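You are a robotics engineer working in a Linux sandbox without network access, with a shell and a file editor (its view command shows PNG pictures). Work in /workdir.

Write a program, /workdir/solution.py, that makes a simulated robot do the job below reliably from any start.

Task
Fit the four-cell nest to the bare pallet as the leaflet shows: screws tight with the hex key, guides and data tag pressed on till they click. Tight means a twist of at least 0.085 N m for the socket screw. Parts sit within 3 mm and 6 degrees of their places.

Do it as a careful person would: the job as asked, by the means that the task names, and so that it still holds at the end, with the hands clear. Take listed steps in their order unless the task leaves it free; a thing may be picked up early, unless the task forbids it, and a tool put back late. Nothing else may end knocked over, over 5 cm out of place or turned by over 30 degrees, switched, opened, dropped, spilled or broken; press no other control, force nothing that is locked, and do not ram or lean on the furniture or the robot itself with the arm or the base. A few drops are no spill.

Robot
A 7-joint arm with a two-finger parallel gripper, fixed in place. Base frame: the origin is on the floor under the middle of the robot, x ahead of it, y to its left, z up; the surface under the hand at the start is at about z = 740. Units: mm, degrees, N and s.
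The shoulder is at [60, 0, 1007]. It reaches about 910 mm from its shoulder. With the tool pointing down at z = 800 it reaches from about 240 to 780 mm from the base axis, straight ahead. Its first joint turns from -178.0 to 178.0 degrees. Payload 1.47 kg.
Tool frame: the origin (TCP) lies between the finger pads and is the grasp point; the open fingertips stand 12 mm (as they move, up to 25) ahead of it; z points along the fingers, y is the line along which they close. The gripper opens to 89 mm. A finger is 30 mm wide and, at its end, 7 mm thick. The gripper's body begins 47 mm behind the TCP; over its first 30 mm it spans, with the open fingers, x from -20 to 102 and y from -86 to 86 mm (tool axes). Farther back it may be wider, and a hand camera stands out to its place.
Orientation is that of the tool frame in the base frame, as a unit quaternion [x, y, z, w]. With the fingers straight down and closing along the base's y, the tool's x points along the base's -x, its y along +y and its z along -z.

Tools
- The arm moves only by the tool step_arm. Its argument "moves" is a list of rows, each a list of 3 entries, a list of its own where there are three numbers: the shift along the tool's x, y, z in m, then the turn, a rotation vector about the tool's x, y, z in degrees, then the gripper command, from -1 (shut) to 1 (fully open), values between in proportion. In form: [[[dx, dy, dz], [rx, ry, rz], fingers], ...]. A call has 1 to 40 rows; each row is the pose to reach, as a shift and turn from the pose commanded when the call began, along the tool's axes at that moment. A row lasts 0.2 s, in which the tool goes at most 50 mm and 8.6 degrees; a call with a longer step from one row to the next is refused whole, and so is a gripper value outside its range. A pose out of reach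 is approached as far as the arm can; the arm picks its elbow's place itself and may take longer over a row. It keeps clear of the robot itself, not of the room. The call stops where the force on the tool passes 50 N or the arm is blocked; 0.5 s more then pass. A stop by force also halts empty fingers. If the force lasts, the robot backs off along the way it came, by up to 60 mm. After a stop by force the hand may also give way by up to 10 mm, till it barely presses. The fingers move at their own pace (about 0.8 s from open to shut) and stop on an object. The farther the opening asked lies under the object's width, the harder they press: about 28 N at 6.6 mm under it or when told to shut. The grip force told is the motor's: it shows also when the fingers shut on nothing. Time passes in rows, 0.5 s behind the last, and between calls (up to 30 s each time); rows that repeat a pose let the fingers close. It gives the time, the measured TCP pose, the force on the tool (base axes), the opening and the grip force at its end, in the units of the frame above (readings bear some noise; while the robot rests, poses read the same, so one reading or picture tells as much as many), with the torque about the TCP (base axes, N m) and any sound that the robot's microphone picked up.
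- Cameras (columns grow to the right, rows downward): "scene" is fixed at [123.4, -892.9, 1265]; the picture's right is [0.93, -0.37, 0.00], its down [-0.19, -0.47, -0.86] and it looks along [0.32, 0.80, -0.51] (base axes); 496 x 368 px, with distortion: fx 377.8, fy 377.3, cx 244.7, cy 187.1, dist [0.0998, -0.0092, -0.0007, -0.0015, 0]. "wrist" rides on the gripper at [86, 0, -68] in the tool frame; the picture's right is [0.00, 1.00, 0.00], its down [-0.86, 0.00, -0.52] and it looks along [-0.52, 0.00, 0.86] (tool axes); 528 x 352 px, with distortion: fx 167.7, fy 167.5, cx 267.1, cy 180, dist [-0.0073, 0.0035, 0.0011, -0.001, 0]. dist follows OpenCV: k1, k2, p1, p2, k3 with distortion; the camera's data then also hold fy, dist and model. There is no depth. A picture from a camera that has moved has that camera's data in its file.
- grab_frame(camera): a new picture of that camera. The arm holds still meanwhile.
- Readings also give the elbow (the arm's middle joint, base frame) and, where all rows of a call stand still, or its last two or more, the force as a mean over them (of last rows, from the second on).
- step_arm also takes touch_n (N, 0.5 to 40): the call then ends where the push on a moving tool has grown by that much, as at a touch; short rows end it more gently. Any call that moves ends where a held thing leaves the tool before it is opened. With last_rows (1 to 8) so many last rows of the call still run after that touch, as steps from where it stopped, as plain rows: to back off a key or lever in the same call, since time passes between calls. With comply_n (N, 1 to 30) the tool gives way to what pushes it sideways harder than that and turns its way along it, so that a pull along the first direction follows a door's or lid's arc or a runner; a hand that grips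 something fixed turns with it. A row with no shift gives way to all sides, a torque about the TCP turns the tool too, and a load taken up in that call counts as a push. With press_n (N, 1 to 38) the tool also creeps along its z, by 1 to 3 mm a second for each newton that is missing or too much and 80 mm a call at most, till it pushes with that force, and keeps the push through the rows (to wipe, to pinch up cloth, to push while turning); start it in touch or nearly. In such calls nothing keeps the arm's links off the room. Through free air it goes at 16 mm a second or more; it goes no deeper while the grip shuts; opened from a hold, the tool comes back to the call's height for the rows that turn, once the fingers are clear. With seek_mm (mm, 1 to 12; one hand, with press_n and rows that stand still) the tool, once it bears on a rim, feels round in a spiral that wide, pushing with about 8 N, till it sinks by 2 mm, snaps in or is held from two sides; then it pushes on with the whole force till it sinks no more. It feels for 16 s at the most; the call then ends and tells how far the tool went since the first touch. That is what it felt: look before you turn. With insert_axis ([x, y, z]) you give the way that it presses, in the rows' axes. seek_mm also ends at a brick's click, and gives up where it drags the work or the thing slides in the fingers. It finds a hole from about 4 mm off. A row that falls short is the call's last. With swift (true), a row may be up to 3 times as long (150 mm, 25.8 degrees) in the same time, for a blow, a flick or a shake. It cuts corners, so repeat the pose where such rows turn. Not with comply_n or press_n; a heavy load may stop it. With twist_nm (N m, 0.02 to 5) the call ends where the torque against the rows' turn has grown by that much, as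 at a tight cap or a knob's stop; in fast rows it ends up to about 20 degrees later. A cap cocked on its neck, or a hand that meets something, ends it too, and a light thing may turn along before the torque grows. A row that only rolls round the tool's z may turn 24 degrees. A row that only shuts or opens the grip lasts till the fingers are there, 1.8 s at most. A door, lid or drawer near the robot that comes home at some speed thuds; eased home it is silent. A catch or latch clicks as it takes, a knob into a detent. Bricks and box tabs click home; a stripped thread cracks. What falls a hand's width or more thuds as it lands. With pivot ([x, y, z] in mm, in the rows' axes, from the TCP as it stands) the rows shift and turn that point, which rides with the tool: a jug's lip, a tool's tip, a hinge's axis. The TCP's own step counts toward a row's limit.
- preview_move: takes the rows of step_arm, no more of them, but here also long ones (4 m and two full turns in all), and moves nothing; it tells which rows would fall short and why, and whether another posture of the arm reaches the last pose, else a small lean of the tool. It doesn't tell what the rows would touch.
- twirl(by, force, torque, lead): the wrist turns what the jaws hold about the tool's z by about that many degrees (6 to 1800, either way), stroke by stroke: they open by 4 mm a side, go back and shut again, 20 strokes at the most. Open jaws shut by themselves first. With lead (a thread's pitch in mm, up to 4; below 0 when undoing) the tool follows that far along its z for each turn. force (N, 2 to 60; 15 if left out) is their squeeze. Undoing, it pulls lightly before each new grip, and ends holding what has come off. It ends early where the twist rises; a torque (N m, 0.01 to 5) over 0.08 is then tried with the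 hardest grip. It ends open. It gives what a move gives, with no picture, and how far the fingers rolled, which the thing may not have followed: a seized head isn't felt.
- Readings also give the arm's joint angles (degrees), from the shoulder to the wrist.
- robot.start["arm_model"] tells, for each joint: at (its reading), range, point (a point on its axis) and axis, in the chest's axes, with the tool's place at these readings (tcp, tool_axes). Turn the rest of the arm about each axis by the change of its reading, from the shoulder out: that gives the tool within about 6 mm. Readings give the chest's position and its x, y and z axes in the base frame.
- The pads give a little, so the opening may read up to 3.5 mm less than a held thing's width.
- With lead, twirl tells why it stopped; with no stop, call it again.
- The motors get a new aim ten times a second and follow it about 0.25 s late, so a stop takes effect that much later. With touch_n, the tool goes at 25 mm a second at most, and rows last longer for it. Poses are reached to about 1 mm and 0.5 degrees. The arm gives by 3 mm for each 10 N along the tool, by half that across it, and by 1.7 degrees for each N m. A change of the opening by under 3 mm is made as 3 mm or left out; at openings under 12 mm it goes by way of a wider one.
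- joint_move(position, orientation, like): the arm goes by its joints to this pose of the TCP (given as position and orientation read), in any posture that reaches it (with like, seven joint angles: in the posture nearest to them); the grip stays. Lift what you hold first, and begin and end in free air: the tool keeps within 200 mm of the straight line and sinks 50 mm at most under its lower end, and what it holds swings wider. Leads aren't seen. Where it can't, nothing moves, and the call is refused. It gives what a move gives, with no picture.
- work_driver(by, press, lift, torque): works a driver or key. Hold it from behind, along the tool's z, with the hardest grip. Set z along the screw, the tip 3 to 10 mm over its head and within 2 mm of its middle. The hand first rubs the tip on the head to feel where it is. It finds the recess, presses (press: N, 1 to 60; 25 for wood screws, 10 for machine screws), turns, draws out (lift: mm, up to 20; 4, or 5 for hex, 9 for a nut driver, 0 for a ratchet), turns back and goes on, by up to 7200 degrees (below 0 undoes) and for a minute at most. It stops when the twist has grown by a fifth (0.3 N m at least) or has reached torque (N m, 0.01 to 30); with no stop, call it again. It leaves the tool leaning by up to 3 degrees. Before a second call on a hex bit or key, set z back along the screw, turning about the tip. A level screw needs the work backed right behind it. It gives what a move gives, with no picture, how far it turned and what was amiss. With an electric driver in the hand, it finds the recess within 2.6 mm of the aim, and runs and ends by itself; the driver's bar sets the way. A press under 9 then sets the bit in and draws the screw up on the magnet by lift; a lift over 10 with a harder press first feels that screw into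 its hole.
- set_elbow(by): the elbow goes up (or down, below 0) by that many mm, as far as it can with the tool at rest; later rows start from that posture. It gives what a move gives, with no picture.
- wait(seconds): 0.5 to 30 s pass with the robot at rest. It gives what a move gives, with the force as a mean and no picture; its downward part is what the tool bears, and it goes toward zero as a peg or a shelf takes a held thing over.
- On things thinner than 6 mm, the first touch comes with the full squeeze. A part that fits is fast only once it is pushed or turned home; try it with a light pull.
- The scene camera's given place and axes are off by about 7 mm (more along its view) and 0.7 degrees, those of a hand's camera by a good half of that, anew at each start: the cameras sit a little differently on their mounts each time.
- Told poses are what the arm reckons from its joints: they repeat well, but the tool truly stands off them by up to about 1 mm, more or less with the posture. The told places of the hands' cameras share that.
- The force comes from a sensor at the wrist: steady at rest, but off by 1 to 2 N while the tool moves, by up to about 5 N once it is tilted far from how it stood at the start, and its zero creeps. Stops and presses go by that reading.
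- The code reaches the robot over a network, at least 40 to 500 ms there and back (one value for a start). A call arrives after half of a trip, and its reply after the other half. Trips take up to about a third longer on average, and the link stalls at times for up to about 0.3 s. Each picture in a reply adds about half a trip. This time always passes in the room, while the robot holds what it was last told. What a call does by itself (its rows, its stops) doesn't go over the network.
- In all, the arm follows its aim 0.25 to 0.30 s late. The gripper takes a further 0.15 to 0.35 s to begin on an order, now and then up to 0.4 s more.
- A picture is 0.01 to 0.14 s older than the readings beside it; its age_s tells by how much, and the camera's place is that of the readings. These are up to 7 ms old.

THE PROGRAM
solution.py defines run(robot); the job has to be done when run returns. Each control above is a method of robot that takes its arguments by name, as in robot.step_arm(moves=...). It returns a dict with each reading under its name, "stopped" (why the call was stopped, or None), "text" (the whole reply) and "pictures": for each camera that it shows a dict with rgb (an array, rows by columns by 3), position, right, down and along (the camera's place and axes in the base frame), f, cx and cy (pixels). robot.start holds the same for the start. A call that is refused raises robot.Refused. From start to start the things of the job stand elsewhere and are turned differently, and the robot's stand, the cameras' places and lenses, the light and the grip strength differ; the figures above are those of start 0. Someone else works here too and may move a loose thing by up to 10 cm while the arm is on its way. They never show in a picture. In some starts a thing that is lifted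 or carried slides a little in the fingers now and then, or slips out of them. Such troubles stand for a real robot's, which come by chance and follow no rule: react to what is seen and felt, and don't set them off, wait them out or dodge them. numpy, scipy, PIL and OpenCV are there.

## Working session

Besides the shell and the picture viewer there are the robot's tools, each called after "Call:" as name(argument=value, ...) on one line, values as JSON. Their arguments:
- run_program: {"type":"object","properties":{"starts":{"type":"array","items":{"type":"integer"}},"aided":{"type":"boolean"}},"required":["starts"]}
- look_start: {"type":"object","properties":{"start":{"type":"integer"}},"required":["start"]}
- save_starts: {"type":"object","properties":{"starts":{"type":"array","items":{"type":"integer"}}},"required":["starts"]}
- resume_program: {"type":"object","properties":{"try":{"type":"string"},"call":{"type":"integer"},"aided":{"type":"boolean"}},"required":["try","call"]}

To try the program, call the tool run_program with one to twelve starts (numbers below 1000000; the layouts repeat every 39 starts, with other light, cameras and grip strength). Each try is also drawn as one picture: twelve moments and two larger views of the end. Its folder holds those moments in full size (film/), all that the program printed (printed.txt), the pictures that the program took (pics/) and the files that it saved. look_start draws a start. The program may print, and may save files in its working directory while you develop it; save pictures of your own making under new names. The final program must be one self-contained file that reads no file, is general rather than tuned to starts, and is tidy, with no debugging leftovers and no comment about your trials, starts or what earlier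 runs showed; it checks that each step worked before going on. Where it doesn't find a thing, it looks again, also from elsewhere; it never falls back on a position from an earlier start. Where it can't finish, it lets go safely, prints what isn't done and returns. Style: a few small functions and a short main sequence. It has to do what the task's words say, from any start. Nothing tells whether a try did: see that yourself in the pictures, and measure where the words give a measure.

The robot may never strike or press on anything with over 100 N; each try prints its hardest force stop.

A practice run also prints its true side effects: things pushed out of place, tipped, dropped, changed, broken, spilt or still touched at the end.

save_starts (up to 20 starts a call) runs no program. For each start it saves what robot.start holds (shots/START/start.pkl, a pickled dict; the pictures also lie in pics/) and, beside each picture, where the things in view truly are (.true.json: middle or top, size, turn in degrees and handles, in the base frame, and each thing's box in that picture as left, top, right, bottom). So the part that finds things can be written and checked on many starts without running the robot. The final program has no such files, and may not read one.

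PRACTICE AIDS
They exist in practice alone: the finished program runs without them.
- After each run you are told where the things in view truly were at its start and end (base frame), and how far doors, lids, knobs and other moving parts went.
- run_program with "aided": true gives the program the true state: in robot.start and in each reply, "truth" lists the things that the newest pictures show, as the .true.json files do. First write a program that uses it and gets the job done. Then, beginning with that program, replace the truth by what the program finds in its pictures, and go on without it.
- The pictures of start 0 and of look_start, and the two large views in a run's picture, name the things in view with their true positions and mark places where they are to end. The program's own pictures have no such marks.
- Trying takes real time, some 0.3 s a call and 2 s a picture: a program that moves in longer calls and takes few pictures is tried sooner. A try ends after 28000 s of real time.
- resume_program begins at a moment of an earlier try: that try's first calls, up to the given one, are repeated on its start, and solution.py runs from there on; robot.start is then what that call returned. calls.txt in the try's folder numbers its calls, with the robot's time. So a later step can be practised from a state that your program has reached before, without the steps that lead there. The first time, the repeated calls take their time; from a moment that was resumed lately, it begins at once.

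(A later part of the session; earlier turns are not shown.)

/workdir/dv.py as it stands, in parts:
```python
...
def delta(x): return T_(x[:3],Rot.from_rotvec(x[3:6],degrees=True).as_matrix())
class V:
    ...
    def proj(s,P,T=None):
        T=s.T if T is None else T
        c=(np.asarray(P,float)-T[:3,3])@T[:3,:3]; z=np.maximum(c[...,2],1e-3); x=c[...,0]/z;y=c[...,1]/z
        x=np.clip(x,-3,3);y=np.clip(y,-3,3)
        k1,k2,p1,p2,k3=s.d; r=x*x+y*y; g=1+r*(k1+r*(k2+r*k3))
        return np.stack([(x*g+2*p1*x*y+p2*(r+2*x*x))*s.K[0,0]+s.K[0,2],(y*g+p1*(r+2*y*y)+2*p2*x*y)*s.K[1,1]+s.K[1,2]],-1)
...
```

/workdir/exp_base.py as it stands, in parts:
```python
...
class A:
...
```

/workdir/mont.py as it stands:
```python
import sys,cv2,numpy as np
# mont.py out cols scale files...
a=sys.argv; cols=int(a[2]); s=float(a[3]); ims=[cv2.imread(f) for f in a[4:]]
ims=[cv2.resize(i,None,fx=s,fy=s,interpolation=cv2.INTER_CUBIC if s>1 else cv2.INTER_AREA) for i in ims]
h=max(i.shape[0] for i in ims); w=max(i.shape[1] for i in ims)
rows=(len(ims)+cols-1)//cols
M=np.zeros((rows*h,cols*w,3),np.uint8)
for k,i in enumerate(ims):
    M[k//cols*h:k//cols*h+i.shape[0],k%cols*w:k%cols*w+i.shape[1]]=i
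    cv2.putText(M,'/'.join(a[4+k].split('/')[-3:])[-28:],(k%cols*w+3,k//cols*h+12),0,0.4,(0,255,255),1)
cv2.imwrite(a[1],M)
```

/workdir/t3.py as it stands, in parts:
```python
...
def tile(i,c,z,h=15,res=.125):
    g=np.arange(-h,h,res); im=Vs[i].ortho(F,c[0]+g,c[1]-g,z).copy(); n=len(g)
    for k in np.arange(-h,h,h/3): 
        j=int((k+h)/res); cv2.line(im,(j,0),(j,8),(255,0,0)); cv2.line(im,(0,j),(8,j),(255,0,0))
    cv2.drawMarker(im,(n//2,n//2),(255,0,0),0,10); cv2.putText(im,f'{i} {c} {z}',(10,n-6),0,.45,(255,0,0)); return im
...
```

Call:
run_program(starts=[0], aided=true)

```text
start 0: the program crashed; ended at 152 s after 93 calls; force stops 0; side effects: none; picture: runs/007_start0/film.png
truly, at the start (base frame, mm): nest rail middle [519.0, 174.0, 751.0], turned 4.0 degrees; stop post middle [311.0, -234.0, 756.0], turned 119.0 degrees; stop post middle [311.0, -291.0, 756.0], turned -89.0 degrees; nest rail middle [511.0, 317.0, 751.0], turned -4.0 degrees; stop post middle [657.0, -139.0, 756.0], turned 44.0 degrees; stop post middle [457.0, -456.0, 760.0], turned -85.0 degrees; coding peg middle [340.0, -381.0, 759.0], turned -109.0 degrees; side guide middle [317.0, 158.0, 749.0], turned -61.0 degrees; socket screw middle [729.0, -316.0, 744.0], turned 1.0 degrees; socket screw middle [492.0, -517.0, 748.0], turned -168.0 degrees; side guide middle [310.0, -96.0, 749.0], turned 179.0 degrees; socket screw middle [314.0, -510.0, 744.0], turned -126.0 degrees; socket screw middle [312.0, -329.0, 744.0], turned 171.0 degrees; data tag middle [321.0, 8.0, 748.0], turned 53.0 degrees; bare pallet middle [492.0, -95.0, 761.0], turned -90.0 degrees; leaflet middle [797.0, -40.0, 873.0], turned -93.0 degrees
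truly, at the end (base frame, mm): nest rail middle [519.0, 174.0, 751.0], turned 4.0 degrees; stop post middle [311.0, -234.0, 756.0], turned 119.0 degrees; stop post middle [311.0, -291.0, 756.0], turned -89.0 degrees; nest rail middle [511.0, 317.0, 751.0], turned -4.0 degrees; stop post middle [657.0, -139.0, 756.0], turned 44.0 degrees; stop post middle [457.0, -456.0, 760.0], turned -85.0 degrees; coding peg middle [340.0, -381.0, 759.0], turned -109.0 degrees; side guide middle [317.0, 158.0, 749.0], turned -61.0 degrees; socket screw middle [729.0, -316.0, 744.0], turned 1.0 degrees; socket screw middle [492.0, -517.0, 748.0], turned -168.0 degrees; side guide middle [310.0, -96.0, 749.0], turned 179.0 degrees; socket screw middle [314.0, -510.0, 744.0], turned -126.0 degrees; socket screw middle [312.0, -329.0, 744.0], turned 171.0 degrees; data tag middle [321.0, 8.0, 748.0], turned 53.0 degrees; bare pallet middle [492.0, -95.0, 761.0], turned -90.0 degrees
Traceback (most recent call last):
  File "solution.py", line 55, in run
    a.jm([300,-620,1100],down(-110+90,0),[-60,0,0,100,0,80,0]); a.pic('scene'); a.grip(40); a.pic('scene'); a.pic()
    ~~~~^^^^^^^^^^^^^^^^^^^^^^^^^^^^^^^^^^^^^^^^^^^^^^^^^^^^^^
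  File "solution.py", line 35, in jm
    s.last=s.r.joint_move(position=list(map(float,p)),orientation=Rot.from_matrix(R).as_quat().tolist(),like=like); s.cmd=(np.array(p,float),R); s.note('jm')
           ~~~~~~~~~~~~~~^^^^^^^^^^^^^^^^^^^^^^^^^^^^^^^^^^^^^^^^^^^^^^^^^^^^^^^^^^^^^^^^^^^^^^^^^^^^^^^^^^^^^^^^^
Refused: it found no way there; nothing moved
```

```bash
cd /workdir; D=$(ls -d runs/*|tail -1); cut -c1-220 $D/log.txt; python3 mont.py v/a.png 3 1.3 $(ls $D/pics/*scene.png | tail -5)
```

```text
grip [431.7, 70.0, 890.2] F [-0.4, -0.2, -0.3] M [0.04, -0.05, -0.01] w 0.0 19.9 t 5.8 ['mean force: [-0.2, 0.04, -0.29]']
a [431.7, 70.1, 870.3] F [0.3, 0.0, -0.1] M [0.01, 0.02, 0.0] w 0.0 20.1 t 7.1 []
w [431.4, 70.1, 870.3] F [0.4, -0.1, -0.5] M [0.04, 0.06, 0.0] w 0.0 19.8 t 8.4 ['mean force: [0.41, -0.04, -0.43]']
[517.8  69.9 938.7] [-0.52  0.   -0.86]
a [439.3, 70.2, 850.3] F [0.1, 0.1, -0.6] M [-0.01, 0.0, 0.01] w 0.0 20.1 t 10.1 []
w [438.9, 70.4, 850.4] F [0.2, -0.1, -0.2] M [0.01, 0.02, 0.01] w 0.0 19.7 t 11.3 ['mean force: [0.1, -0.13, -0.35]']
[525.3  70.3 918.7] [-0.52  0.   -0.86]
a [446.3, 70.1, 829.8] F [0.4, 0.2, -0.2] M [-0.02, 0.05, 0.0] w 0.0 20.0 t 12.9 []
w [446.0, 70.1, 829.8] F [-0.1, 0.4, -0.3] M [-0.04, -0.02, 0.0] w 0.0 19.9 t 14.2 ['mean force: [0.07, 0.35, -0.34]']
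[532.1  70.3 898.4] [-0.52  0.   -0.86]
pitch 0 [432.0, 70.3, 794.3] F [0.0, -0.1, 0.1] M [0.01, 0.01, 0.01] w 0.0 19.7 t 21.5 ['stopped in row 9: touch']
pitch 20 [431.4, 70.0, 798.2] F [0.4, -0.2, -0.2] M [0.02, 0.06, -0.01] w 0.0 22.4 t 27.5 ['stopped in row 7: touch']
pitch 40 [432.0, 70.2, 798.4] F [-0.4, 0.2, -0.4] M [-0.07, -0.07, 0.05] w 0.0 21.5 t 33.5 ['stopped in row 7: touch']
pitch -20 [431.9, 70.1, 798.2] F [0.5, -0.4, -0.1] M [0.08, 0.09, 0.01] w 0.0 20.2 t 40.5 ['stopped in row 7: touch']
pitch -40 [431.9, 70.4, 798.6] F [1.3, -0.6, 0.4] M [0.06, 0.14, 0.08] w 0.0 19.9 t 46.4 ['stopped in row 7: touch']
pitch -55 [431.5, 70.5, 796.1] F [1.0, -0.5, 0.4] M [0.03, 0.1, 0.07] w 0.0 22.3 t 52.4 ['stopped in row 8: touch']
thick 3 [370.3, 69.8, 794.3] F [-0.4, -0.4, 0.3] M [0.07, -0.03, -0.01] w 0.0 20.0 t 58.8 ['stopped in row 5: touch']
thick 5 [367.7, 70.2, 786.5] F [0.2, -0.2, -0.5] M [0.05, 0.03, -0.01] w 0.0 19.8 t 63.5 ['stopped in row 8: touch']
thick 6 [367.2, 70.4, 786.6] F [-0.1, -0.1, 0.4] M [0.03, 0.02, -0.01] w 0.0 20.7 t 68.2 ['stopped in row 8: touch']
thick 7 [365.3, 69.9, 786.4] F [-0.1, -0.2, -0.1] M [0.04, -0.02, 0.0] w 0.0 20.7 t 72.8 ['stopped in row 7: touch']
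thick 8 [364.6, 70.6, 786.4] F [-0.3, -0.1, -0.1] M [0.03, -0.05, 0.0] w 0.0 19.5 t 77.5 ['stopped in row 8: touch']
thick 9 [363.4, 69.9, 786.7] F [0.4, 0.1, -0.1] M [0.0, 0.04, -0.01] w 0.0 19.6 t 82.1 ['stopped in row 8: touch']
thick 10 [363.0, 69.8, 786.4] F [-0.1, 0.0, 0.0] M [0.01, -0.01, 0.0] w 0.0 20.5 t 86.8 ['stopped in row 8: touch']
thick 12 [360.9, 70.7, 772.5] F [0.0, -0.1, 0.2] M [0.03, 0.0, -0.01] w 0.0 19.6 t 92.4 ['stopped in row 12: touch']
thick 14 [359.2, 70.3, 772.5] F [0.1, -0.2, -0.4] M [0.04, 0.01, -0.01] w 0.0 20.1 t 98.2 ['stopped in row 12: touch']
thick 16 [356.5, 70.4, 772.5] F [0.1, 0.0, 0.2] M [0.01, 0.01, 0.0] w 0.0 20.0 t 103.9 ['stopped in row 12: touch']
thick 19 [353.7, 69.9, 767.9] F [0.1, 0.5, -0.3] M [-0.05, 0.02, -0.01] w 0.0 19.5 t 109.4 []
wide 13 [359.8, 104.9, 780.4] F [-0.3, -0.3, 0.2] M [0.04, -0.04, -0.01] w 0.0 21.9 t 117.6 ['stopped in row 10: touch']
wide 14.5 [358.5, 105.3, 780.3] F [0.2, -0.4, 0.4] M [0.05, 0.05, 0.0] w 0.0 21.5 t 122.8 ['stopped in row 10: touch']
wide 15.5 [357.5, 105.0, 780.2] F [-0.3, 0.3, 0.4] M [-0.01, -0.02, 0.0] w 0.0 20.1 t 128.0 ['stopped in row 10: touch']
wide 16.5 [356.3, 105.2, 780.5] F [-0.9, -0.1, -0.3] M [0.03, -0.12, 0.0] w 0.0 22.0 t 133.1 ['stopped in row 10: touch']
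wide 19 [353.2, 105.6, 780.2] F [0.0, 0.2, -0.5] M [-0.02, 0.01, 0.01] w 0.0 19.9 t 138.2 ['stopped in row 10: touch']
wide 21 [351.8, 104.9, 767.6] F [-0.2, -0.3, -0.2] M [0.07, -0.02, 0.0] w 0.0 20.2 t 143.7 []
wide 23 [350.2, 105.0, 768.4] F [-0.2, -0.2, -0.2] M [0.04, -0.03, 0.0] w 0.0 19.8 t 149.3 []
```

View /workdir/v/a.png

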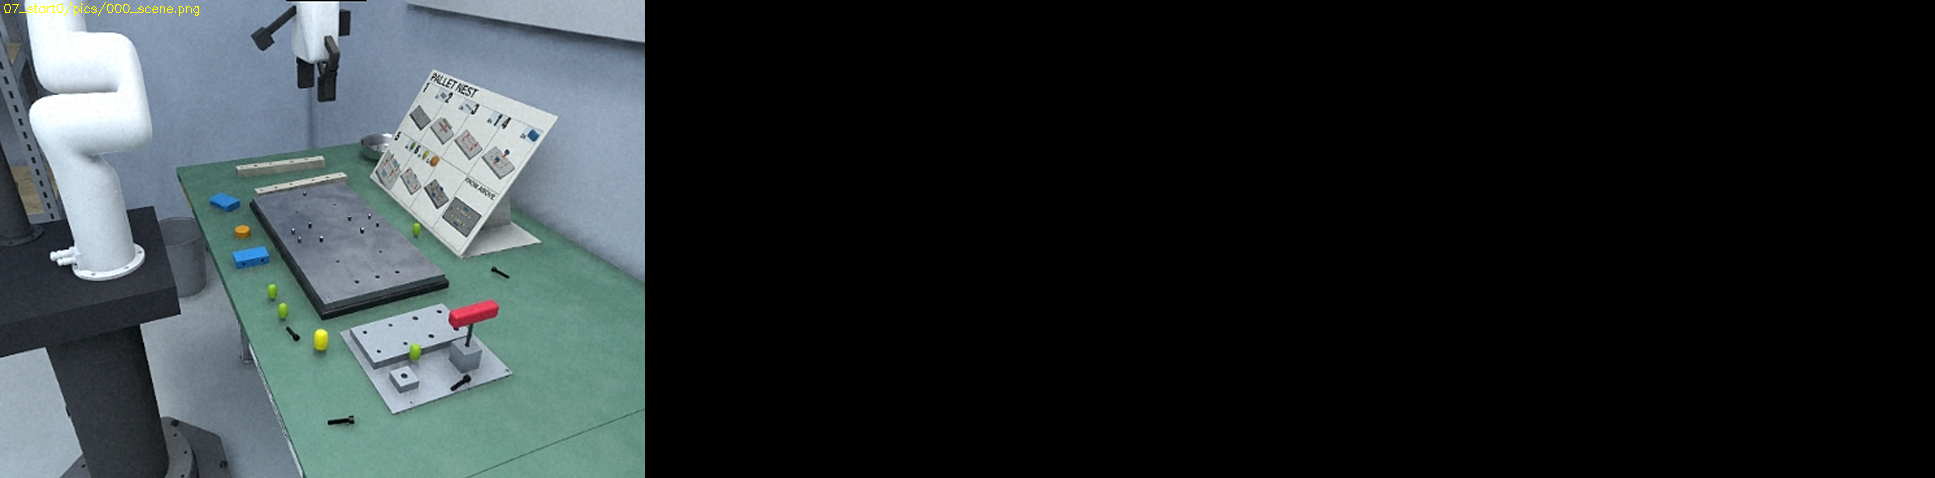

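```bash
cd /workdir
cat > t4.py <<'E'
from dv import *
S={}
for s in range(39):
    d=pickle.load(open(f'shots/{s}/start.pkl','rb')); v=V(d['pictures']['wrist'])
    hsv=cv2.cvtColor(v.rgb,cv2.COLOR_RGB2HSV)
    for t in json.load(open(f'shots/{s}/pics/000_wrist.true.json'))['things']:
        if 'box' not in t: continue
        n=t['name']; c=np.array(t['centre'],float)
        if n in('nest rail','hex key'): c[2]=t['foot_top_z'][1]-(5 if n=='hex key' else 0)
        if n=='bare pallet': c[2]=770
        if n=='stop post' or n=='coding peg': c[2]+=6
        p=v.proj(c)
        if not(5<p[0]<523 and 5<p[1]<200): continue
        x,y=np.round(p).astype(int); w=v.rgb[y-3:y+4,x-3:x+4].reshape(-1,3).astype(float); h=hsv[y-3:y+4,x-3:x+4].reshape(-1,3)
        k=np.argmin(w.sum(1)) if n=='socket screw' else np.argsort(h[:,1].astype(int)*h[:,2])[-4 if n not in('nest rail','bare pallet') else 24]
        S.setdefault(n,[]).append(np.r_[w[k],h[k]])
    m=(hsv[...,0]>60)&(hsv[...,0]<95)&(hsv[...,1]>50)&(hsv[...,2]>50)
    S.setdefault('mat',[]).append(np.r_[np.median(v.rgb[m],0),np.median(hsv[m],0)])
for n,a in S.items():
    a=np.array(a); print(n,len(a)); print(np.percentile(a,[0,5,50,95,100],axis=0).astype(int).T.tolist())
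E
python3 t4.py; P=runs/006_start0/pics; python3 mont.py v/a.png 2 1.8 $(ls $P/*wrist.png | tail -5 | head -4)
```

```text
nest rail 44
[[111, 136, 179, 227, 250], [112, 135, 180, 220, 228], [110, 128, 174, 207, 214], [0, 11, 28, 90, 105], [1, 3, 11, 32, 38], [112, 137, 181, 227, 250]]
stop post 68
[[63, 75, 138, 172, 214], [27, 101, 181, 212, 247], [22, 29, 65, 98, 109], [37, 37, 41, 43, 175], [126, 130, 160, 191, 203], [93, 102, 181, 212, 247]]
coding peg 15
[[168, 172, 225, 252, 255], [168, 168, 217, 246, 246], [23, 23, 45, 104, 104], [26, 27, 29, 30, 30], [144, 148, 197, 223, 229], [168, 172, 225, 252, 255]]
side guide 60
[[44, 47, 84, 118, 135], [115, 125, 155, 183, 203], [174, 186, 224, 254, 255], [102, 103, 105, 106, 107], [119, 130, 160, 194, 200], [174, 186, 224, 254, 255]]
socket screw 79
[[0, 0, 9, 34, 58], [0, 0, 19, 48, 76], [0, 0, 17, 44, 72], [0, 54, 83, 110, 170], [0, 15, 128, 255, 255], [0, 0, 19, 48, 76]]
data tag 24
[[188, 189, 216, 253, 255], [133, 133, 152, 187, 200], [34, 38, 63, 101, 107], [16, 17, 18, 19, 20], [144, 148, 180, 211, 214], [188, 189, 216, 253, 255]]
bare pallet 28
[[111, 114, 147, 195, 202], [117, 119, 151, 194, 198], [127, 131, 165, 210, 211], [95, 100, 113, 139, 161], [8, 11, 27, 45, 54], [127, 131, 165, 210, 211]]
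mat 39
[[53, 68, 85, 111, 121], [73, 98, 119, 142, 160], [66, 86, 108, 126, 145], [71, 72, 81, 85, 89], [54, 55, 70, 80, 87], [73, 98, 119, 142, 160]]
hex key 6
[[222, 223, 233, 246, 247], [58, 58, 64, 67, 68], [86, 86, 91, 93, 94], [174, 174, 175, 175, 176], [184, 184, 185, 189, 190], [222, 223, 233, 246, 247]]
bridge busbar 1
[[232, 232, 232, 232, 232], [136, 136, 136, 136, 136], [66, 66, 66, 66, 66], [13, 13, 13, 13, 13], [182, 182, 182, 182, 182], [232, 232, 232, 232, 232]]
```

View /workdir/v/a.png

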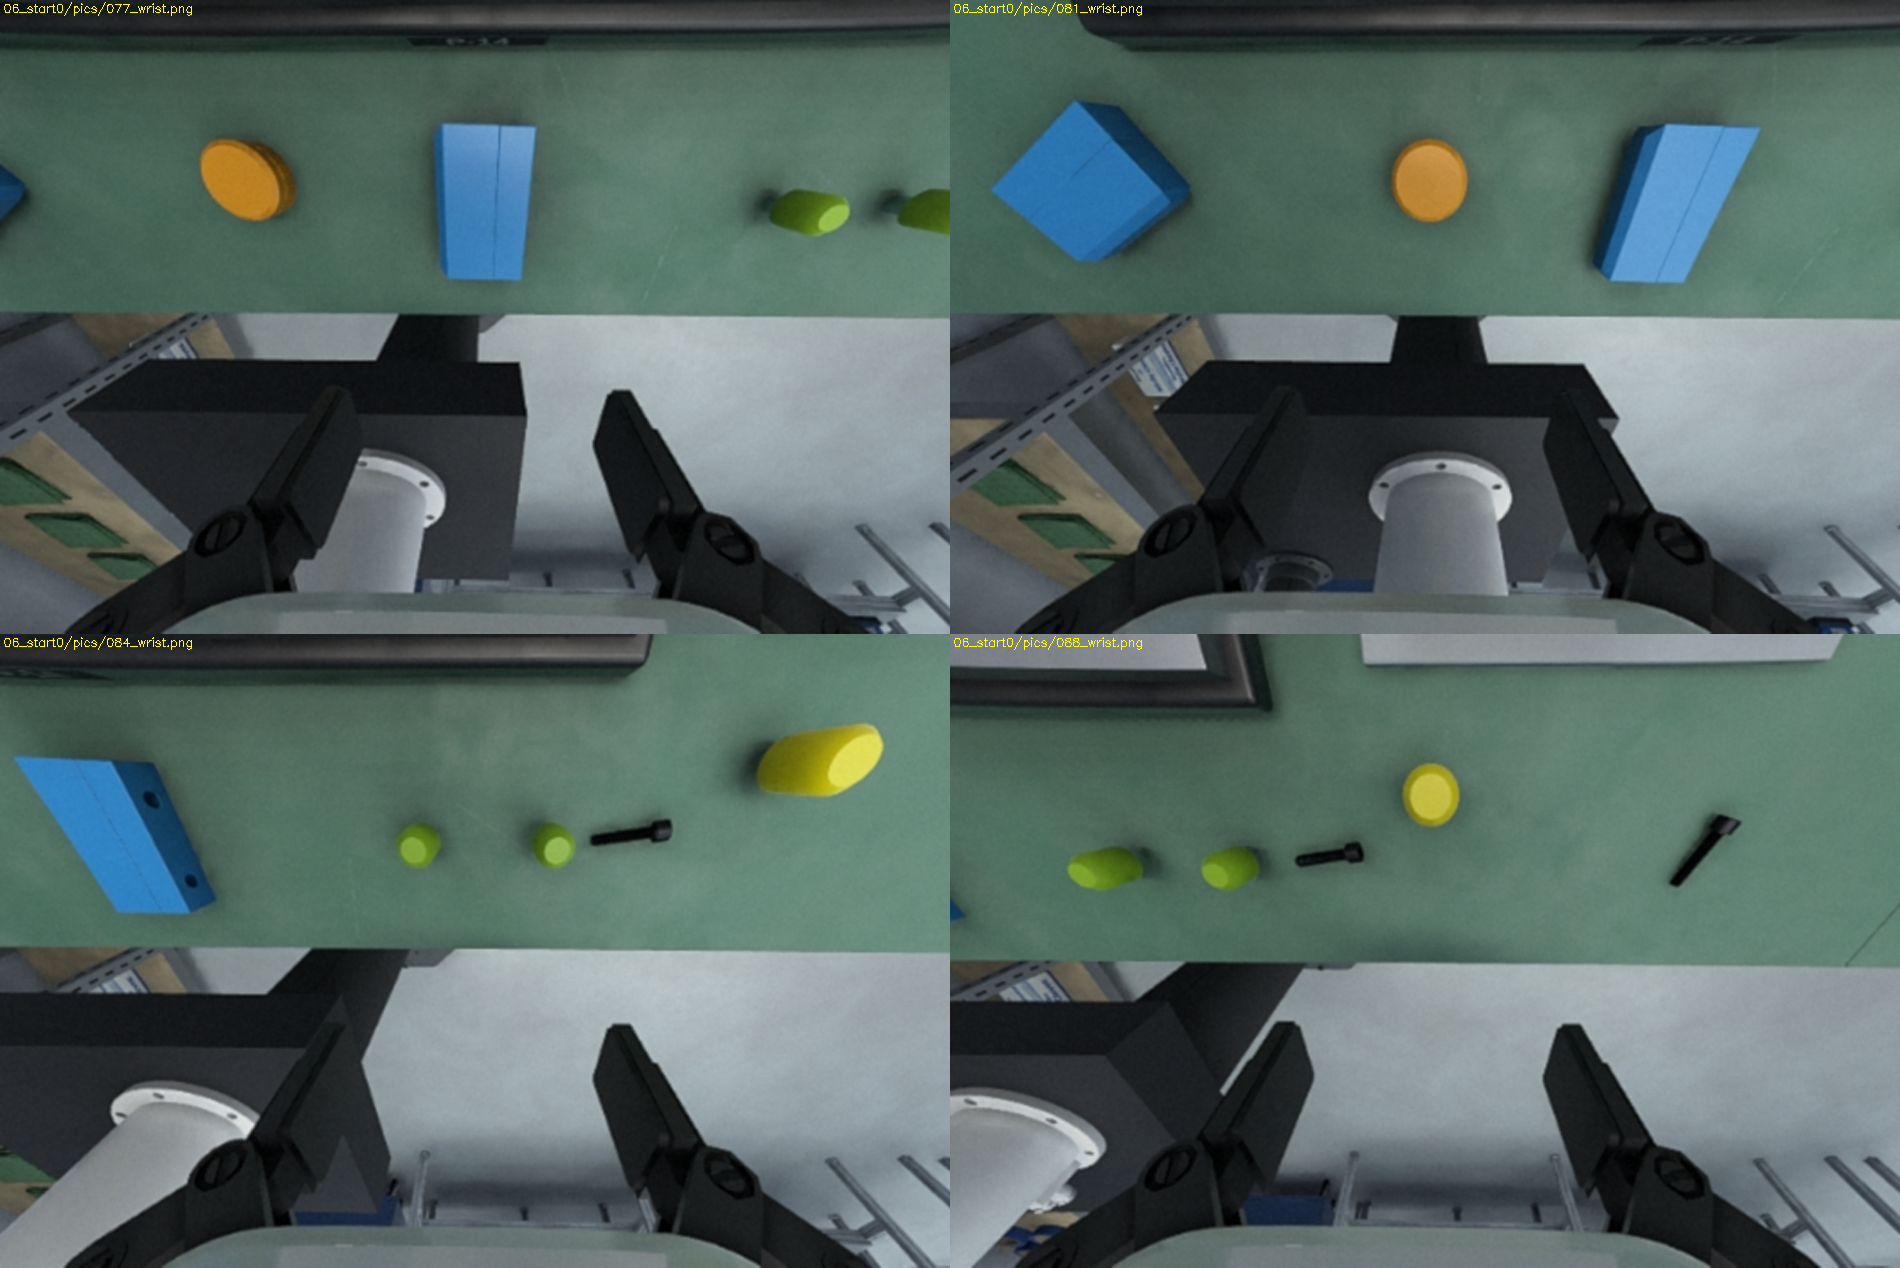

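```bash
cd /workdir; cat > t5.py <<'E'
from dv import *
np.set_printoptions(precision=2,suppress=True,linewidth=150)
L=pickle.load(open('runs/006_start0/log.pkl','rb'))
Vs=[V(r['pictures']['wrist']) for _,r in L]
x,Mt=pickle.load(open('cal0.pkl','rb'))
for v in Vs: v.T=v.told@delta(x)
a=np.arange(0,360,10)*np.pi/180; C=np.c_[np.cos(a),np.sin(a)]; N=C[::1]
def lathe(prof): return np.vstack([np.c_[C*r,np.full(len(C),z)] for r,z in prof])
def support(v,c,score,rad):
    p=v.proj(c); x0,y0=np.round(p).astype(int)
    s=score(v.rgb.astype(np.float32)); S=cv2.resize(s,None,fx=6,fy=6,interpolation=cv2.INTER_CUBIC)
    n,lab=cv2.connectedComponents((S>0).astype(np.uint8)); l=lab[int(p[1]*6+3),int(p[0]*6+3)]
    ys,xs=np.nonzero(lab==l); P=(np.c_[xs,ys]+.5)/6-.5
    return (P@N.T).max(0)+1/12
def fit(c,ids,score,shape,s0,rv=(0,0,0)):
    Hs=[support(Vs[i],c,score,0) for i in ids]
    def res(q):
        P=shape(q[6:])@Rot.from_rotvec(q[3:6],degrees=True).as_matrix().T+q[:3]
        return np.concatenate([(Vs[i].proj(P)@N.T).max(0)-h for i,h in zip(ids,Hs)]+[(q[3:6]-rv)*.003,(q[6:]-s0)*.01])
    r=least_squares(res,np.r_[c,rv,s0],loss='soft_l1',f_scale=.3); print(r.x[:3],'axis',Rot.from_rotvec(r.x[3:6],degrees=True).as_matrix()[:,2],r.x[3:6],r.x[6:],np.sqrt(np.mean(r.fun**2)))
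cyl=lambda s: lathe([(s[0],s[1]),(s[0],s[2]),(s[3],0)])
print('post'); 
for c in ([311,-234,765],[311,-291,765]): fit(c,(23,24),lambda i:i[...,1]-i[...,2]-52,cyl,[8,-22,-5,5])
fit([457,-456,769],(18,20),lambda i:i[...,1]-i[...,2]-45,cyl,[8,-22,-5,5])
print('peg'); fit([340,-381,770],(23,24),lambda i:i[...,1]-i[...,2]-80,cyl,[10,-26,-5,7])
print('tag'); fit([321,8,752],(21,22),lambda i:i[...,0]-i[...,2]-55,cyl,[16,-16,-2,14])
print('screw'); sc=lambda s: lathe([(s[0],0),(s[0],-s[1]),(s[2],-s[3])])
fit([312,-329,745],(23,24),lambda i:55-i[...,1],sc,[5,6,3,34],(85,0,0))
fit([314,-510,745],(24,19),lambda i:55-i[...,1],sc,[5,6,3,34],(60,60,0))
bx=lambda s: np.array([[a*s[0],b*s[1],c*s[2]] for a in(-.5,.5) for b in(-.5,.5) for c in(-.5,.5)])
print('guide'); fit([310,-96,752],(21,22,23),lambda i:i[...,2]-i[...,0]-70,bx,[64,40,18])
print('key'); fit([522,-485,842],(0,1,2,7,8,11),lambda i:i[...,0]-i[...,1]-50,bx,[72,18,18])
E
python3 t5.py
```

```text
post
[ 310.49 -234.69  773.77] axis [ 0.04 -0.04  1.  ] [  2.12   2.43 -14.59] [  7.8  -19.5   -4.29   5.2 ] 0.2605230910455487
[ 310.62 -290.76  772.9 ] axis [0.02 0.05 1.  ] [-2.86  1.43  5.6 ] [  7.65 -17.28  -2.75   5.99] 0.23587682963917617
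[ 456.18 -455.68  782.13] axis [-0.01  0.03  1.  ] [-1.83 -0.79 -1.3 ] [  7.71 -18.65  -8.45   5.  ] 0.1389314687602615
peg
[ 339.95 -380.97  775.6 ] axis [0.02 0.09 1.  ] [-5.18  0.8  -3.26] [  8.99 -21.37  -5.     9.6 ] 0.3916993719055824
tag
[320.89   7.7  756.92] axis [ 0.03 -0.08  1.  ] [4.47 1.64 5.25] [ 16.23 -12.39  -2.63  14.  ] 0.4661900648445681
screw
[ 314.5  -345.97  746.22] axis [ 0.16 -0.98  0.08] [85.16  8.69  5.39] [ 4.47 14.28 -2.2  33.15] 0.15788912372982825
[ 329.35 -517.69  739.98] axis [ 0.92 -0.38 -0.1 ] [57.73 77.61 21.38] [ 3.57 22.29 -1.8  33.48] 0.28511990290267736
guide
[309.38 -98.47 753.65] axis [ 0.   -0.02  1.  ] [ 1.05  0.04 -1.24] [62.99 35.7  10.77] 1.1202808318007773
keyTraceback (most recent call last):
  File "/workdir/t5.py", line 32, in <module>
    print('key'); fit([522,-485,842],(0,1,2,7,8,11),lambda i:i[...,0]-i[...,1]-50,bx,[72,18,18])
                  ~~~^^^^^^^^^^^^^^^^^^^^^^^^^^^^^^^^^^^^^^^^^^^^^^^^^^^^^^^^^^^^^^^^^^^^^^^^^^^
  File "/workdir/t5.py", line 16, in fit
    Hs=[support(Vs[i],c,score,0) for i in ids]
        ~~~~~~~^^^^^^^^^^^^^^^^^
  File "/workdir/t5.py", line 12, in support
    n,lab=cv2.connectedComponents((S>0).astype(np.uint8)); l=lab[int(p[1]*6+3),int(p[0]*6+3)]
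                                                             ~~~^^^^^^^^^^^^^^^^^^^^^^^^^^^^^
IndexError: index 4602 is out of bounds for axis 1 with size 3168
```

```bash
mkdir -p /workdir/src; cd /workdir/src; cat > a_geometry.py <<'E'
"""Fit the four-cell nest to the bare pallet.

The hand camera is calibrated on the pallet's holes and finds the loose parts. Each part is
grasped so that one turn of the hand brings it to its place; where that is not possible it is
first laid down in a better pose. Lengths are in mm, angles in degrees, poses are 4 x 4 matrices
in the robot's base frame.
"""
import itertools
from dataclasses import dataclass, field

import cv2
import numpy as np
from scipy.optimize import least_squares
from scipy.spatial.transform import Rotation

X, Y, Z = np.eye(3)


class Trouble(Exception):
    """A step did not work; it may be tried again."""


# ---------------------------------------------------------------- geometry

def pose(place=(0, 0, 0), axes=None):
    T = np.eye(4)
    T[:3, 3] = place
    if axes is not None:
        T[:3, :3] = axes
    return T


def turn(rotvec):
    return pose(axes=Rotation.from_rotvec(rotvec, degrees=True).as_matrix())


def nudged(T, step):
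    """T shifted by step[:3] and turned about its own origin by step[3:], in base axes."""
    return pose(T[:3, 3] + step[:3], turn(step[3:6])[:3, :3] @ T[:3, :3])


def raised(T, height):
    return pose((0, 0, height)) @ T


def apply(T, points):
    return np.asarray(points, float) @ T[:3, :3].T + T[:3, 3]


def inverse(T):
    return np.linalg.inv(T)


def unit(v):
    return v / np.linalg.norm(v, axis=-1, keepdims=True)


def distance(a, b):
    return np.linalg.norm(np.subtract(a, b), axis=-1)


def heading(v):
    return np.degrees(np.arctan2(v[..., 1], v[..., 0]))


def angle_between(a, b):
    return np.degrees(np.arccos(np.clip(np.sum(a * b, axis=-1), -1, 1)))


def wrapped(angle):
    return (angle + 180) % 360 - 180


def rotation_between(A, B):
    """The rotation vector, in A's axes, that turns pose A's axes into pose B's."""
    return Rotation.from_matrix(A[:3, :3].T @ B[:3, :3]).as_rotvec(degrees=True)


def tool_axes(side, tilt=0.0):
    """Fingers down, the camera towards the heading `side`, leaning towards the camera by `tilt`."""
    return turn(Z * side) @ pose(axes=np.diag([1.0, -1.0, -1.0])) @ turn(-Y * tilt)


@dataclass
class Boxes:
    """Oriented boxes: poses (..., n, 4, 4) and half sizes (n, 3)."""
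    poses: np.ndarray
    halves: np.ndarray

    @staticmethod
    def of(*extents):
        """From (x0, x1, y0, y1, z0, z1) extents."""
        limits = np.array(extents, float).reshape(-1, 3, 2)
        poses = np.array([pose(middle) for middle in limits.mean(2)]).reshape(-1, 4, 4)
        return Boxes(poses, np.abs(limits[..., 1] - limits[..., 0]) / 2)

    def __add__(self, other):
        return Boxes(np.concatenate([self.poses, other.poses]), np.concatenate([self.halves, other.halves]))

    def at(self, T):
        return Boxes(T[..., None, :, :] @ self.poses, self.halves)

    def grown(self, by):
        return Boxes(self.poses, self.halves + by)

    def gap(self, fixed, enough=30.0):
        """Clearance to the fixed boxes, by separating axes, for each leading index of the poses."""
        lead, count = self.poses.shape[:-3], len(self.halves)
        poses = self.poses.reshape(-1, 4, 4)
        halves = np.tile(self.halves, (len(poses) // count, 1))
        offsets = np.einsum('abj,bjk->abk', poses[:, None, :3, 3] - fixed.poses[:, :3, 3], fixed.poses[:, :3, :3])
        outside = np.linalg.norm(np.maximum(np.abs(offsets) - fixed.halves, 0), axis=2)
        a, b = np.nonzero(outside - np.linalg.norm(halves, axis=1)[:, None] < enough)
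        R = fixed.poses[b, :3, :3].transpose(0, 2, 1) @ poses[a, :3, :3]
        t, ha, hb, Q = offsets[a, b], halves[a], fixed.halves[b], np.abs(R)
        gaps = np.maximum((np.abs(t) - hb - np.einsum('nij,nj->ni', Q, ha)).max(1),
                          (np.abs(np.einsum('ni,nij->nj', t, R)) - ha - np.einsum('ni,nij->nj', hb, Q)).max(1))
        for i, j in itertools.product(range(3), repeat=2):
            k, l, m, n = (i + 1) % 3, (i + 2) % 3, (j + 1) % 3, (j + 2) % 3
            apart = (np.abs(t[:, l] * R[:, k, j] - t[:, k] * R[:, l, j]) - hb[:, k] * Q[:, l, j]
                     - hb[:, l] * Q[:, k, j] - ha[:, m] * Q[:, i, n] - ha[:, n] * Q[:, i, m])
            norm = np.sqrt(np.maximum(1 - R[:, i, j] ** 2, 1e-9))
            gaps = np.where(norm > 0.05, np.maximum(gaps, apart / norm), gaps)
        least = np.full(len(poses) // count, enough)
        np.minimum.at(least, a // count, gaps)
        return least.reshape(lead)

    def ray_hits(self, eye, ends):
        """For each ray from eye to an end: the fraction of its length at which it meets a box."""
        start = np.einsum('bj,bjk->bk', eye - self.poses[:, :3, 3], self.poses[:, :3, :3])
        way = np.einsum('nj,bjk->nbk', ends - eye, self.poses[:, :3, :3])
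        way = np.where(np.abs(way) < 1e-9, 1e-9, way)
        one, other = (-self.halves - start) / way, (self.halves - start) / way
        enter, leave = np.minimum(one, other).max(2), np.maximum(one, other).min(2)
        return np.where((enter < leave) & (enter > 0), enter, np.inf).min(1, initial=np.inf)


E
cat > b_models.py <<'E'
# ---------------------------------------------------------------- the hand

FULL_OPENING = 88.9
PAD_HALF_WIDTH = 15.2


def fingertip(opening):
    """How far the fingertips stand ahead of the TCP; they swing on 55 mm links."""
    return np.sqrt(55.0 ** 2 - (opening / 2 - 9) ** 2) - 29.9


def finger_boxes(narrow, wide=None):
    """The room that the fingers take while they move between two openings."""
    wide = narrow if wide is None else wide
    tip = max(fingertip(narrow), fingertip(wide))
    back = min(fingertip(narrow), fingertip(wide))
    extents = []
    for s in (-1, 1):
        extents += [(-PAD_HALF_WIDTH, PAD_HALF_WIDTH, s * narrow / 2, s * (wide / 2 + 7), back - 40, tip),
                    (-11, 11, s * narrow / 2, s * (wide / 2 + 13), back - 40, tip - 8),
                    (-15, 15, s * narrow / 2, s * (wide / 2 + 22), back - 55, tip - 38),
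                    (-8, 8, s * 20, s * (wide / 2 + 43), -100, tip - 50)]
    return Boxes.of(*extents)


PALM = Boxes.of((-23, 23, -52, 52, -75, -46), (-31, 31, -52, 52, -115, -75))
HAND_BODY = (PALM + Boxes.of((-39, 39, -52, 52, -150, -115), (-50, 50, -50, 50, -290, -150),
                             (-57, -30, -22, 22, -118, -79))
             + Boxes.of((-13, 13, -20, 20, -13, 13), (-70, 0, -8, 8, -7, 7)).at(pose((89, 0, -80)) @ turn(-Y * 31)))


def hand_boxes(narrow, wide=None):
    return finger_boxes(narrow, wide) + HAND_BODY


# ---------------------------------------------------------------- the station

# Pallet frame: origin in the middle of its top, x towards the coding holes, the 4 CELLS hole at -y.
BENCH_TOP = 740.0
PALLET_HEIGHT = 30.0
RAIL_HEIGHT = 22.0
SCREW_HOLES = [(108, -45), (-108, -45), (108, 45), (-108, 45)]
POST_HOLES = [(71, 45), (-71, 45), (71, -45), (-71, -45)]
RAIL_PLACES = [(0, 45), (0, -45)]
GUIDE_PLACES = [(0, 85.5), (0, -85.5)]
FOUR_CELL_HOLE = (180, -40)
TAG_STUD = (-180, 0)
PALLET_DOTS = np.array([(x, y, 0, 3) for x, y in SCREW_HOLES] + [(180, y, 0, 4) for y in (-40, 0, 40)], float)
PALLET_BODY = Boxes.of((-219, 219, -120, 120, -30, 0), (-223, 223, -124, 124, -30, -14))
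PALLET_PINS = Boxes.of(*[(x - r, x + r, y - r, y + r, 0, top) for x, y, r, top in
                         [(x, y, 4, 12) for x in (-30, 30) for _, y in RAIL_PLACES]
                         + [(x, y, 3, 10) for x in (-18, 18) for _, y in GUIDE_PLACES] + [(*TAG_STUD, 4, 8)]])

# Rack frame: origin on the bench under the key's stand, axes like the pallet's.
RACK_DOTS = np.array([(x, y, 18, r) for x in (-100, -55) for y, r in ((25, 4.2), (-20, 4.2), (-65, 3.1), (-110, 3.1))]
                     + [(0, -100, 18, 4.2)], float)
RACK_BODY = Boxes.of((-130, 40, -140, 60, 0, 4), (-118, -37, -128, 43, 0, 18),
                     (-15, 15, -115, -85, 0, 18), (-15, 15, -15, 15, 0, 34))


E
cat > c_kinematics.py <<'E'
# ---------------------------------------------------------------- kinematics

class Kinematics:
    """The arm's model, for many postures at once."""

    def __init__(self, start):
        model = start['arm_model']
        chest = pose(start['chest position'], np.array(start['chest axes']).T)
        self.zero = np.array(model['at'])
        self.limits = np.array(model['range']) + [4, -4]
        self.points = apply(chest, model['point'])
        self.axes = unit(np.array(model['axis']) @ chest[:3, :3].T)
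        self.tool = chest @ pose(model['tcp'], Rotation.from_matrix(np.array(model['tool_axes']).T).as_matrix())
        self.shoulder = self.points[1]

    def forward(self, q):
        """Tool poses, and a point on and the direction of each joint's axis."""
        T = np.tile(np.eye(4), (len(q), 1, 1))
        points, axes = [], []
        for i, (point, axis) in enumerate(zip(self.points, self.axes)):
            points.append(T[:, :3, :3] @ point + T[:, :3, 3])
            axes.append(T[:, :3, :3] @ axis)
            K = np.cross(np.eye(3), axis)
            angle = np.radians(q[:, i] - self.zero[i])[:, None, None]
            step = np.tile(np.eye(4), (len(q), 1, 1))
            step[:, :3, :3] += np.sin(angle) * K + (1 - np.cos(angle)) * (K @ K)
            step[:, :3, 3] = point - step[:, :3, :3] @ point
            T = T @ step
        return T @ self.tool, np.stack(points, 1), np.stack(axes, 1)

    def solve(self, goals, seeds=None):
        """Elbow-up postures for the goals, and their strain; it is infinite where out of reach."""
        goals = np.reshape(goals, (-1, 4, 4))
        if seeds is None:
            bearing = heading(goals[:, :3, 3] - 200 * goals[:, :3, 2] - self.shoulder)
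            seeds = np.tile([0.0, 10, 0, 110, 0, 60, 0], (len(goals), 1))
            seeds[:, 0], seeds[:, 6] = bearing, wrapped(bearing - heading(goals[:, :3, 1]) - 90)
        q = np.array(np.broadcast_to(seeds, (len(goals), 7)))
        for step in range(24):
            tool, points, axes = self.forward(q)
            spin = Rotation.from_matrix(goals[:, :3, :3] @ tool[:, :3, :3].transpose(0, 2, 1)).as_rotvec()
            error = np.hstack([goals[:, :3, 3] - tool[:, :3, 3], 250 * spin])
            J = np.concatenate([np.cross(axes, tool[:, None, :3, 3] - points), 250 * axes], 2).transpose(0, 2, 1)
            wish = -np.radians(q) * [0, 0, 0.3, 0, 0.05, 0, 0] * (step < 16)
            missing = error - np.einsum('nij,nj->ni', J, wish)
            damped = J @ J.transpose(0, 2, 1) + 100 * np.eye(6)
            change = wish + np.einsum('nij,ni->nj', J, np.linalg.solve(damped, missing[..., None])[..., 0])
            q += np.degrees(change / np.maximum(1, np.abs(change).max(1, keepdims=True) / 0.4))
            q[:, :6] = np.clip(q[:, :6], *self.limits[:6].T)
        q[:, 6] = wrapped(q[:, 6])
        room = np.minimum(q - self.limits[:, 0], self.limits[:, 1] - q).min(1)
        stretch = distance(points[:, 5], self.shoulder)
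        strain = np.maximum(0, 1 - room / 20) + np.maximum(0, (stretch - 590) / 40) + np.maximum(0, 1 - np.abs(q[:, 5]) / 15)
        return q, np.where((np.linalg.norm(error, axis=1) < 1) & (room >= 0) & (stretch < 641), strain, np.inf)

    def wrist_boxes(self, q):
        """Cubes round the wrist and the forearm."""
        points = self.forward(q)[1]
        poses = np.tile(np.eye(4), (len(q), 2, 1, 1))
        poses[:, 0, :3, 3] = points[:, 5]
        poses[:, 1, :3, 3] = 0.65 * points[:, 5] + 0.35 * points[:, 3]
        return Boxes(poses, np.full((2, 3), 55.0))


E
cat > d_camera.py <<'E'
# ---------------------------------------------------------------- pictures

class View:
    """One picture of the hand camera, with the place that it was taken from."""

    def __init__(self, picture, opening):
        self.rgb = picture['rgb'].astype(np.float32)
        axes = np.array([picture['right'], picture['down'], picture['along']]).T
        self.told = self.camera = pose(picture['position'], Rotation.from_matrix(axes).as_matrix())
        self.focal = np.array([picture['f'], picture.get('fy', picture['f'])])
        self.centre = np.array([picture['cx'], picture['cy']])
        self.distortion = np.array(picture.get('dist', np.zeros(5)), float)
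        self.opening = opening
        self.tool = self.hand = None
        self.images = {}

    def locate(self, mount, correction):
        """Take the told mount of the camera and the correction to it into account."""
        self.camera = self.told @ correction
        self.tool = self.told @ inverse(mount)
        self.hand = (finger_boxes(self.opening) + PALM).grown(1.5).at(self.tool)
        return self

    @property
    def eye(self):
        return self.camera[:3, 3]

    def project(self, points, camera=None):
        camera = self.camera if camera is None else camera
        local = (points - camera[:3, 3]) @ camera[:3, :3]
        x, y = np.moveaxis(np.clip(local[..., :2] / np.maximum(local[..., 2:], 1e-3), -3, 3), -1, 0)
        k1, k2, p1, p2, k3 = self.distortion
        r = x * x + y * y
        gain = 1 + r * (k1 + r * (k2 + r * k3))
        bent = [x * gain + 2 * p1 * x * y + p2 * (r + 2 * x * x), y * gain + p1 * (r + 2 * y * y) + 2 * p2 * x * y]
        return np.stack(bent, -1) * self.focal + self.centre

    def rays(self, pixels):
        K = np.array([[self.focal[0], 0, self.centre[0]], [0, self.focal[1], self.centre[1]], [0, 0, 1]])
        flat = cv2.undistortPoints(np.reshape(pixels, (-1, 1, 2)).astype(float), K, self.distortion)[:, 0]
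        return unit(np.c_[flat, np.ones(len(flat))]) @ self.camera[:3, :3].T

    def on_level(self, pixels, height):
        rays = self.rays(pixels)
        return self.eye + rays * ((height - self.eye[2]) / np.minimum(rays[:, 2], -1e-3))[:, None]

    def shows(self, points, obstacles=None):
        """Which points are inside the picture, and hidden by neither the hand nor the obstacles."""
        pixels = self.project(points)
        inside = (pixels > 2).all(1) & (pixels < np.array(self.rgb.shape[1::-1]) - 3).all(1)
        blockers = self.hand if obstacles is None else self.hand + obstacles
        return inside & (blockers.ray_hits(self.eye, points) > 0.995)

    def image(self, mix):
        """A weighted sum of the colour channels."""
        if mix not in self.images:
            self.images[mix] = cv2.GaussianBlur(self.rgb @ np.float32(mix), (0, 0), 0.5)
        return self.images[mix]


GREY = (1 / 3, 1 / 3, 1 / 3)


def sample(image, pixels, method=cv2.INTER_LINEAR):
    """The image's values at a two-dimensional array of pixel positions."""
    return cv2.remap(image, pixels.astype(np.float32), None, method, borderMode=cv2.BORDER_REPLICATE)


def measure_dot(view, frame, dot, search):
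    """The pixel at the middle of a dark hole that is expected at dot = (x, y, z, radius), or None."""
    radius, cell = dot[3], 0.4
    ticks = np.arange(-(search + radius + 4), search + radius + 4, cell)
    grid = np.stack([*np.meshgrid(ticks, ticks), np.zeros((len(ticks),) * 2)], -1)
    patch = sample(view.image(GREY), view.project(apply(frame, grid + dot[:3])), cv2.INTER_CUBIC)
    smooth = cv2.GaussianBlur(patch, (0, 0), radius / 2 / cell)
    middle = grid.reshape(-1, 3)[np.where(distance(grid, 0) < search, smooth, np.inf).argmin()]
    for _ in range(3):
        r = distance(grid, middle)
        ring = (r > radius + 2.5) & (r < radius + 4)
        terms = grid + Z
        darkness = 1 - patch / np.maximum(terms @ np.linalg.lstsq(terms[ring], patch[ring], rcond=None)[0], 1)
        depth = np.percentile(darkness[r < radius], 80)
        if depth < 0.25 or darkness[ring].std() > 0.12 * depth:
            return None
        weight = np.clip((darkness / depth - 0.15) / 0.6, 0, 1) * (r < radius + 2.5)
        middle = np.tensordot(weight, grid, 2) / weight.sum()
    if abs(np.sqrt(weight.sum() / np.pi) * cell - radius) > 1.0:
        return None
    return view.project(apply(frame, dot[:3] + middle))


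def measure_dots(view, frame, dots, search=3.0, obstacles=None):
    """The holes of a pattern that the view shows: their places in the frame, and their pixels."""
    shown = view.shows(apply(frame, dots[:, :3] + Z), obstacles)
    pairs = [(dot[:3], measure_dot(view, frame, dot, search)) for dot in dots[shown]]
    pairs = [pair for pair in pairs if pair[1] is not None]
    return np.reshape([p[0] for p in pairs], (-1, 3)), np.reshape([p[1] for p in pairs], (-1, 2))


def dark_spots(view, height):
    """Places on a level where the picture has a small dark spot on a lighter ground."""
    grey = view.image(GREY)
    ground = cv2.morphologyEx(grey, cv2.MORPH_CLOSE, cv2.getStructuringElement(cv2.MORPH_ELLIPSE, (13, 13)))
    _, _, stats, middles = cv2.connectedComponentsWithStats(((grey < 0.7 * ground) & (ground > 70)).astype(np.uint8))
    middles = middles[1:][stats[1:, 2:4].max(1) < 16]
    if not len(middles):
        return np.zeros((0, 3))
    places = view.on_level(middles, height)
    return places[distance(places, view.eye) < 700]


def find_pattern(spots, dots, height, spare, tolerance=4.0):
    """The level frame, at that height, that lays the pattern on the spots with few holes to spare."""
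    model, found = dots[:, 0] + 1j * dots[:, 1], spots[:, 0] + 1j * spots[:, 1]
    best, best_cost = None, np.inf
    pairs = sorted(itertools.combinations(range(len(model)), 2), key=lambda p: -abs(model[p[0]] - model[p[1]]))
    for i, j in pairs[:10]:
        spans = found[None] - found[:, None]
        a, b = np.nonzero(np.abs(np.abs(spans) / abs(model[j] - model[i]) - 1) < 0.04)
        laid = found[a, None] + (spans[a, b] / (model[j] - model[i]))[:, None] * (model - model[i])
        for guess in laid:
            misses = np.abs(guess[:, None] - found)
            near = misses.min(1) < tolerance
            cost = np.minimum(misses.min(1), tolerance).sum() + tolerance * (~near).sum()
            if (~near).sum() <= spare and cost < best_cost:
                best, best_cost = (model[near], found[misses.argmin(1)[near]]), cost
    if best is None:
        return None
    spin = np.angle(np.vdot(best[0] - best[0].mean(), best[1] - best[1].mean()))
    origin = best[1].mean() - np.exp(1j * spin) * best[0].mean()
    return pose((origin.real, origin.imag, height)) @ turn(Z * np.degrees(spin))


E
cd ..; cat > lib.py <<'E'
import glob
exec(compile(''.join(open(f).read() for f in sorted(glob.glob('/workdir/src/[a-y]_*.py'))),'/tmp/lib_all.py','exec'))
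open('/tmp/lib_all.py','w').write(''.join(open(f).read() for f in sorted(glob.glob('/workdir/src/[a-y]_*.py'))))
import pickle, json, time
np.set_printoptions(precision=2,suppress=True,linewidth=170)
def save(n,rgb): cv2.imwrite(n,np.clip(rgb,0,255).astype(np.uint8)[...,::-1])
E
cat > t6.py <<'E'
from lib import *
ok=0
for s in range(39):
    d=pickle.load(open(f'shots/{s}/start.pkl','rb')); v=View(d['pictures']['wrist'],88.9)
    t=time.time(); sp=dark_spots(v,770); P=find_pattern(sp,PALLET_DOTS,770,1)
    print(s,len(sp),None if P is None else (P[:2,3].round().tolist(),round(heading(P[:3,0]))),end=' | ')
K=Kinematics(d)
G=np.array([pose((x,0,800))@tool_axes(h,t) for x in (230,260,300,500,740,770,790,850) for h,t in ((0,0),(90,0),(170,0),(0,-40),(0,40),(90,-50),(180,-50))])
t=time.time(); q,st=K.solve(G); print(time.time()-t); print(st.reshape(8,-1)); print(q[21:28])
d=pickle.load(open('shots/0/start.pkl','rb')); K=Kinematics(d)
L=pickle.load(open('runs/006_start0/log.pkl','rb'))
print(K.forward(np.array([s['joint angles'] for s,_ in L]))[0][:8,:3,3]-[s['position'] for s,_ in L][:8])
print(tool_axes(180,30)[:3,:3], HAND_BODY.poses[-1][:3,3])
E
python3 t6.py
```

```text
0 89 ([490.0, -92.0], -90) | 1 51 None | 2 81 ([491.0, 5.0], -90) | 3 93 ([498.0, 4.0], -90) | 4 60 None | 5 80 ([445.0, 58.0], -90) | 6 105 ([373.0, 388.0], -45) | 7 94 ([377.0, 386.0], -45) | 8 53 None | 9 61 None | 10 69 ([495.0, 53.0], -90) | 11 73 ([495.0, 2.0], -90) | 12 86 ([379.0, 385.0], -45) | 13 106 ([495.0, 6.0], -90) | 14 78 ([438.0, 101.0], -90) | 15 79 ([340.0, 492.0], -45) | 16 94 ([489.0, 5.0], -89) | 17 73 ([485.0, -96.0], -91) | 18 72 ([377.0, 390.0], -45) | 19 65 ([542.0, 106.0], -90) | 20 75 ([490.0, 57.0], -90) | 21 70 None | 22 76 None | 23 92 ([447.0, 387.0], -45) | 24 80 ([343.0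, 497.0], -45) | 25 69 ([441.0, 3.0], -90) | 26 64 None | 27 122 None | 28 63 None | 29 114 ([488.0, -94.0], -90) | 30 106 ([442.0, -49.0], -90) | 31 110 ([374.0, 384.0], -45) | 32 83 ([486.0, 97.0], -90) | 33 85 ([348.0, 418.0], -45) | 34 65 None | 35 82 ([494.0, 58.0], -90) | 36 63 None | 37 61 None | 38 84 None | 0.02099466323852539
[[ inf  inf  inf  inf 0.   0.61  inf]
 [ inf  inf  inf  inf 0.   0.53  inf]
 [0.86 0.86 0.95  inf 0.   0.42  inf]
 [0.   0.   0.95 0.24 0.   0.    inf]
 [0.38 0.38 1.33 0.31  inf 1.13  inf]
 [1.13 1.13 2.08 0.56  inf  inf  inf]
 [ inf  inf  inf 0.75  inf  inf  inf]
 [ inf  inf  inf 0.62  inf  inf  inf]]
[[  -0.06   10.71   -0.    134.75    0.01   34.53   -0.04]
 [  -0.05   10.72   -0.    134.75    0.01   34.53  -90.03]
 [  -0.05   10.71   -0.    134.76    0.01   34.52 -170.03]
 [  -0.07   14.57   -0.04  161.85   -0.1   -36.44    0.03]
 [  -0.05   39.84   -0.     90.07   -0.01   90.08   -0.02]
 [ -23.67   24.99    3.36  121.78   50.04   66.14 -145.3 ]
 [  -0.04   49.81   -0.     76.25   -0.    103.93  179.98]]
[[ 0.31  0.62  0.7 ]
 [-0.11  0.12 -0.29]
 [ 0.08 -0.17  0.39]
 [ 0.48 -0.23  0.43]
 [ 0.18  0.96  0.17]
 [-0.07 -0.17 -0.41]
 [-0.16  0.46 -0.07]
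 [ 0.11  0.4   0.16]]
[[-0.87  0.    0.5 ]
 [ 0.    1.   -0.  ]
 [-0.5   0.   -0.87]] [ 59.     0.   -98.03]
```

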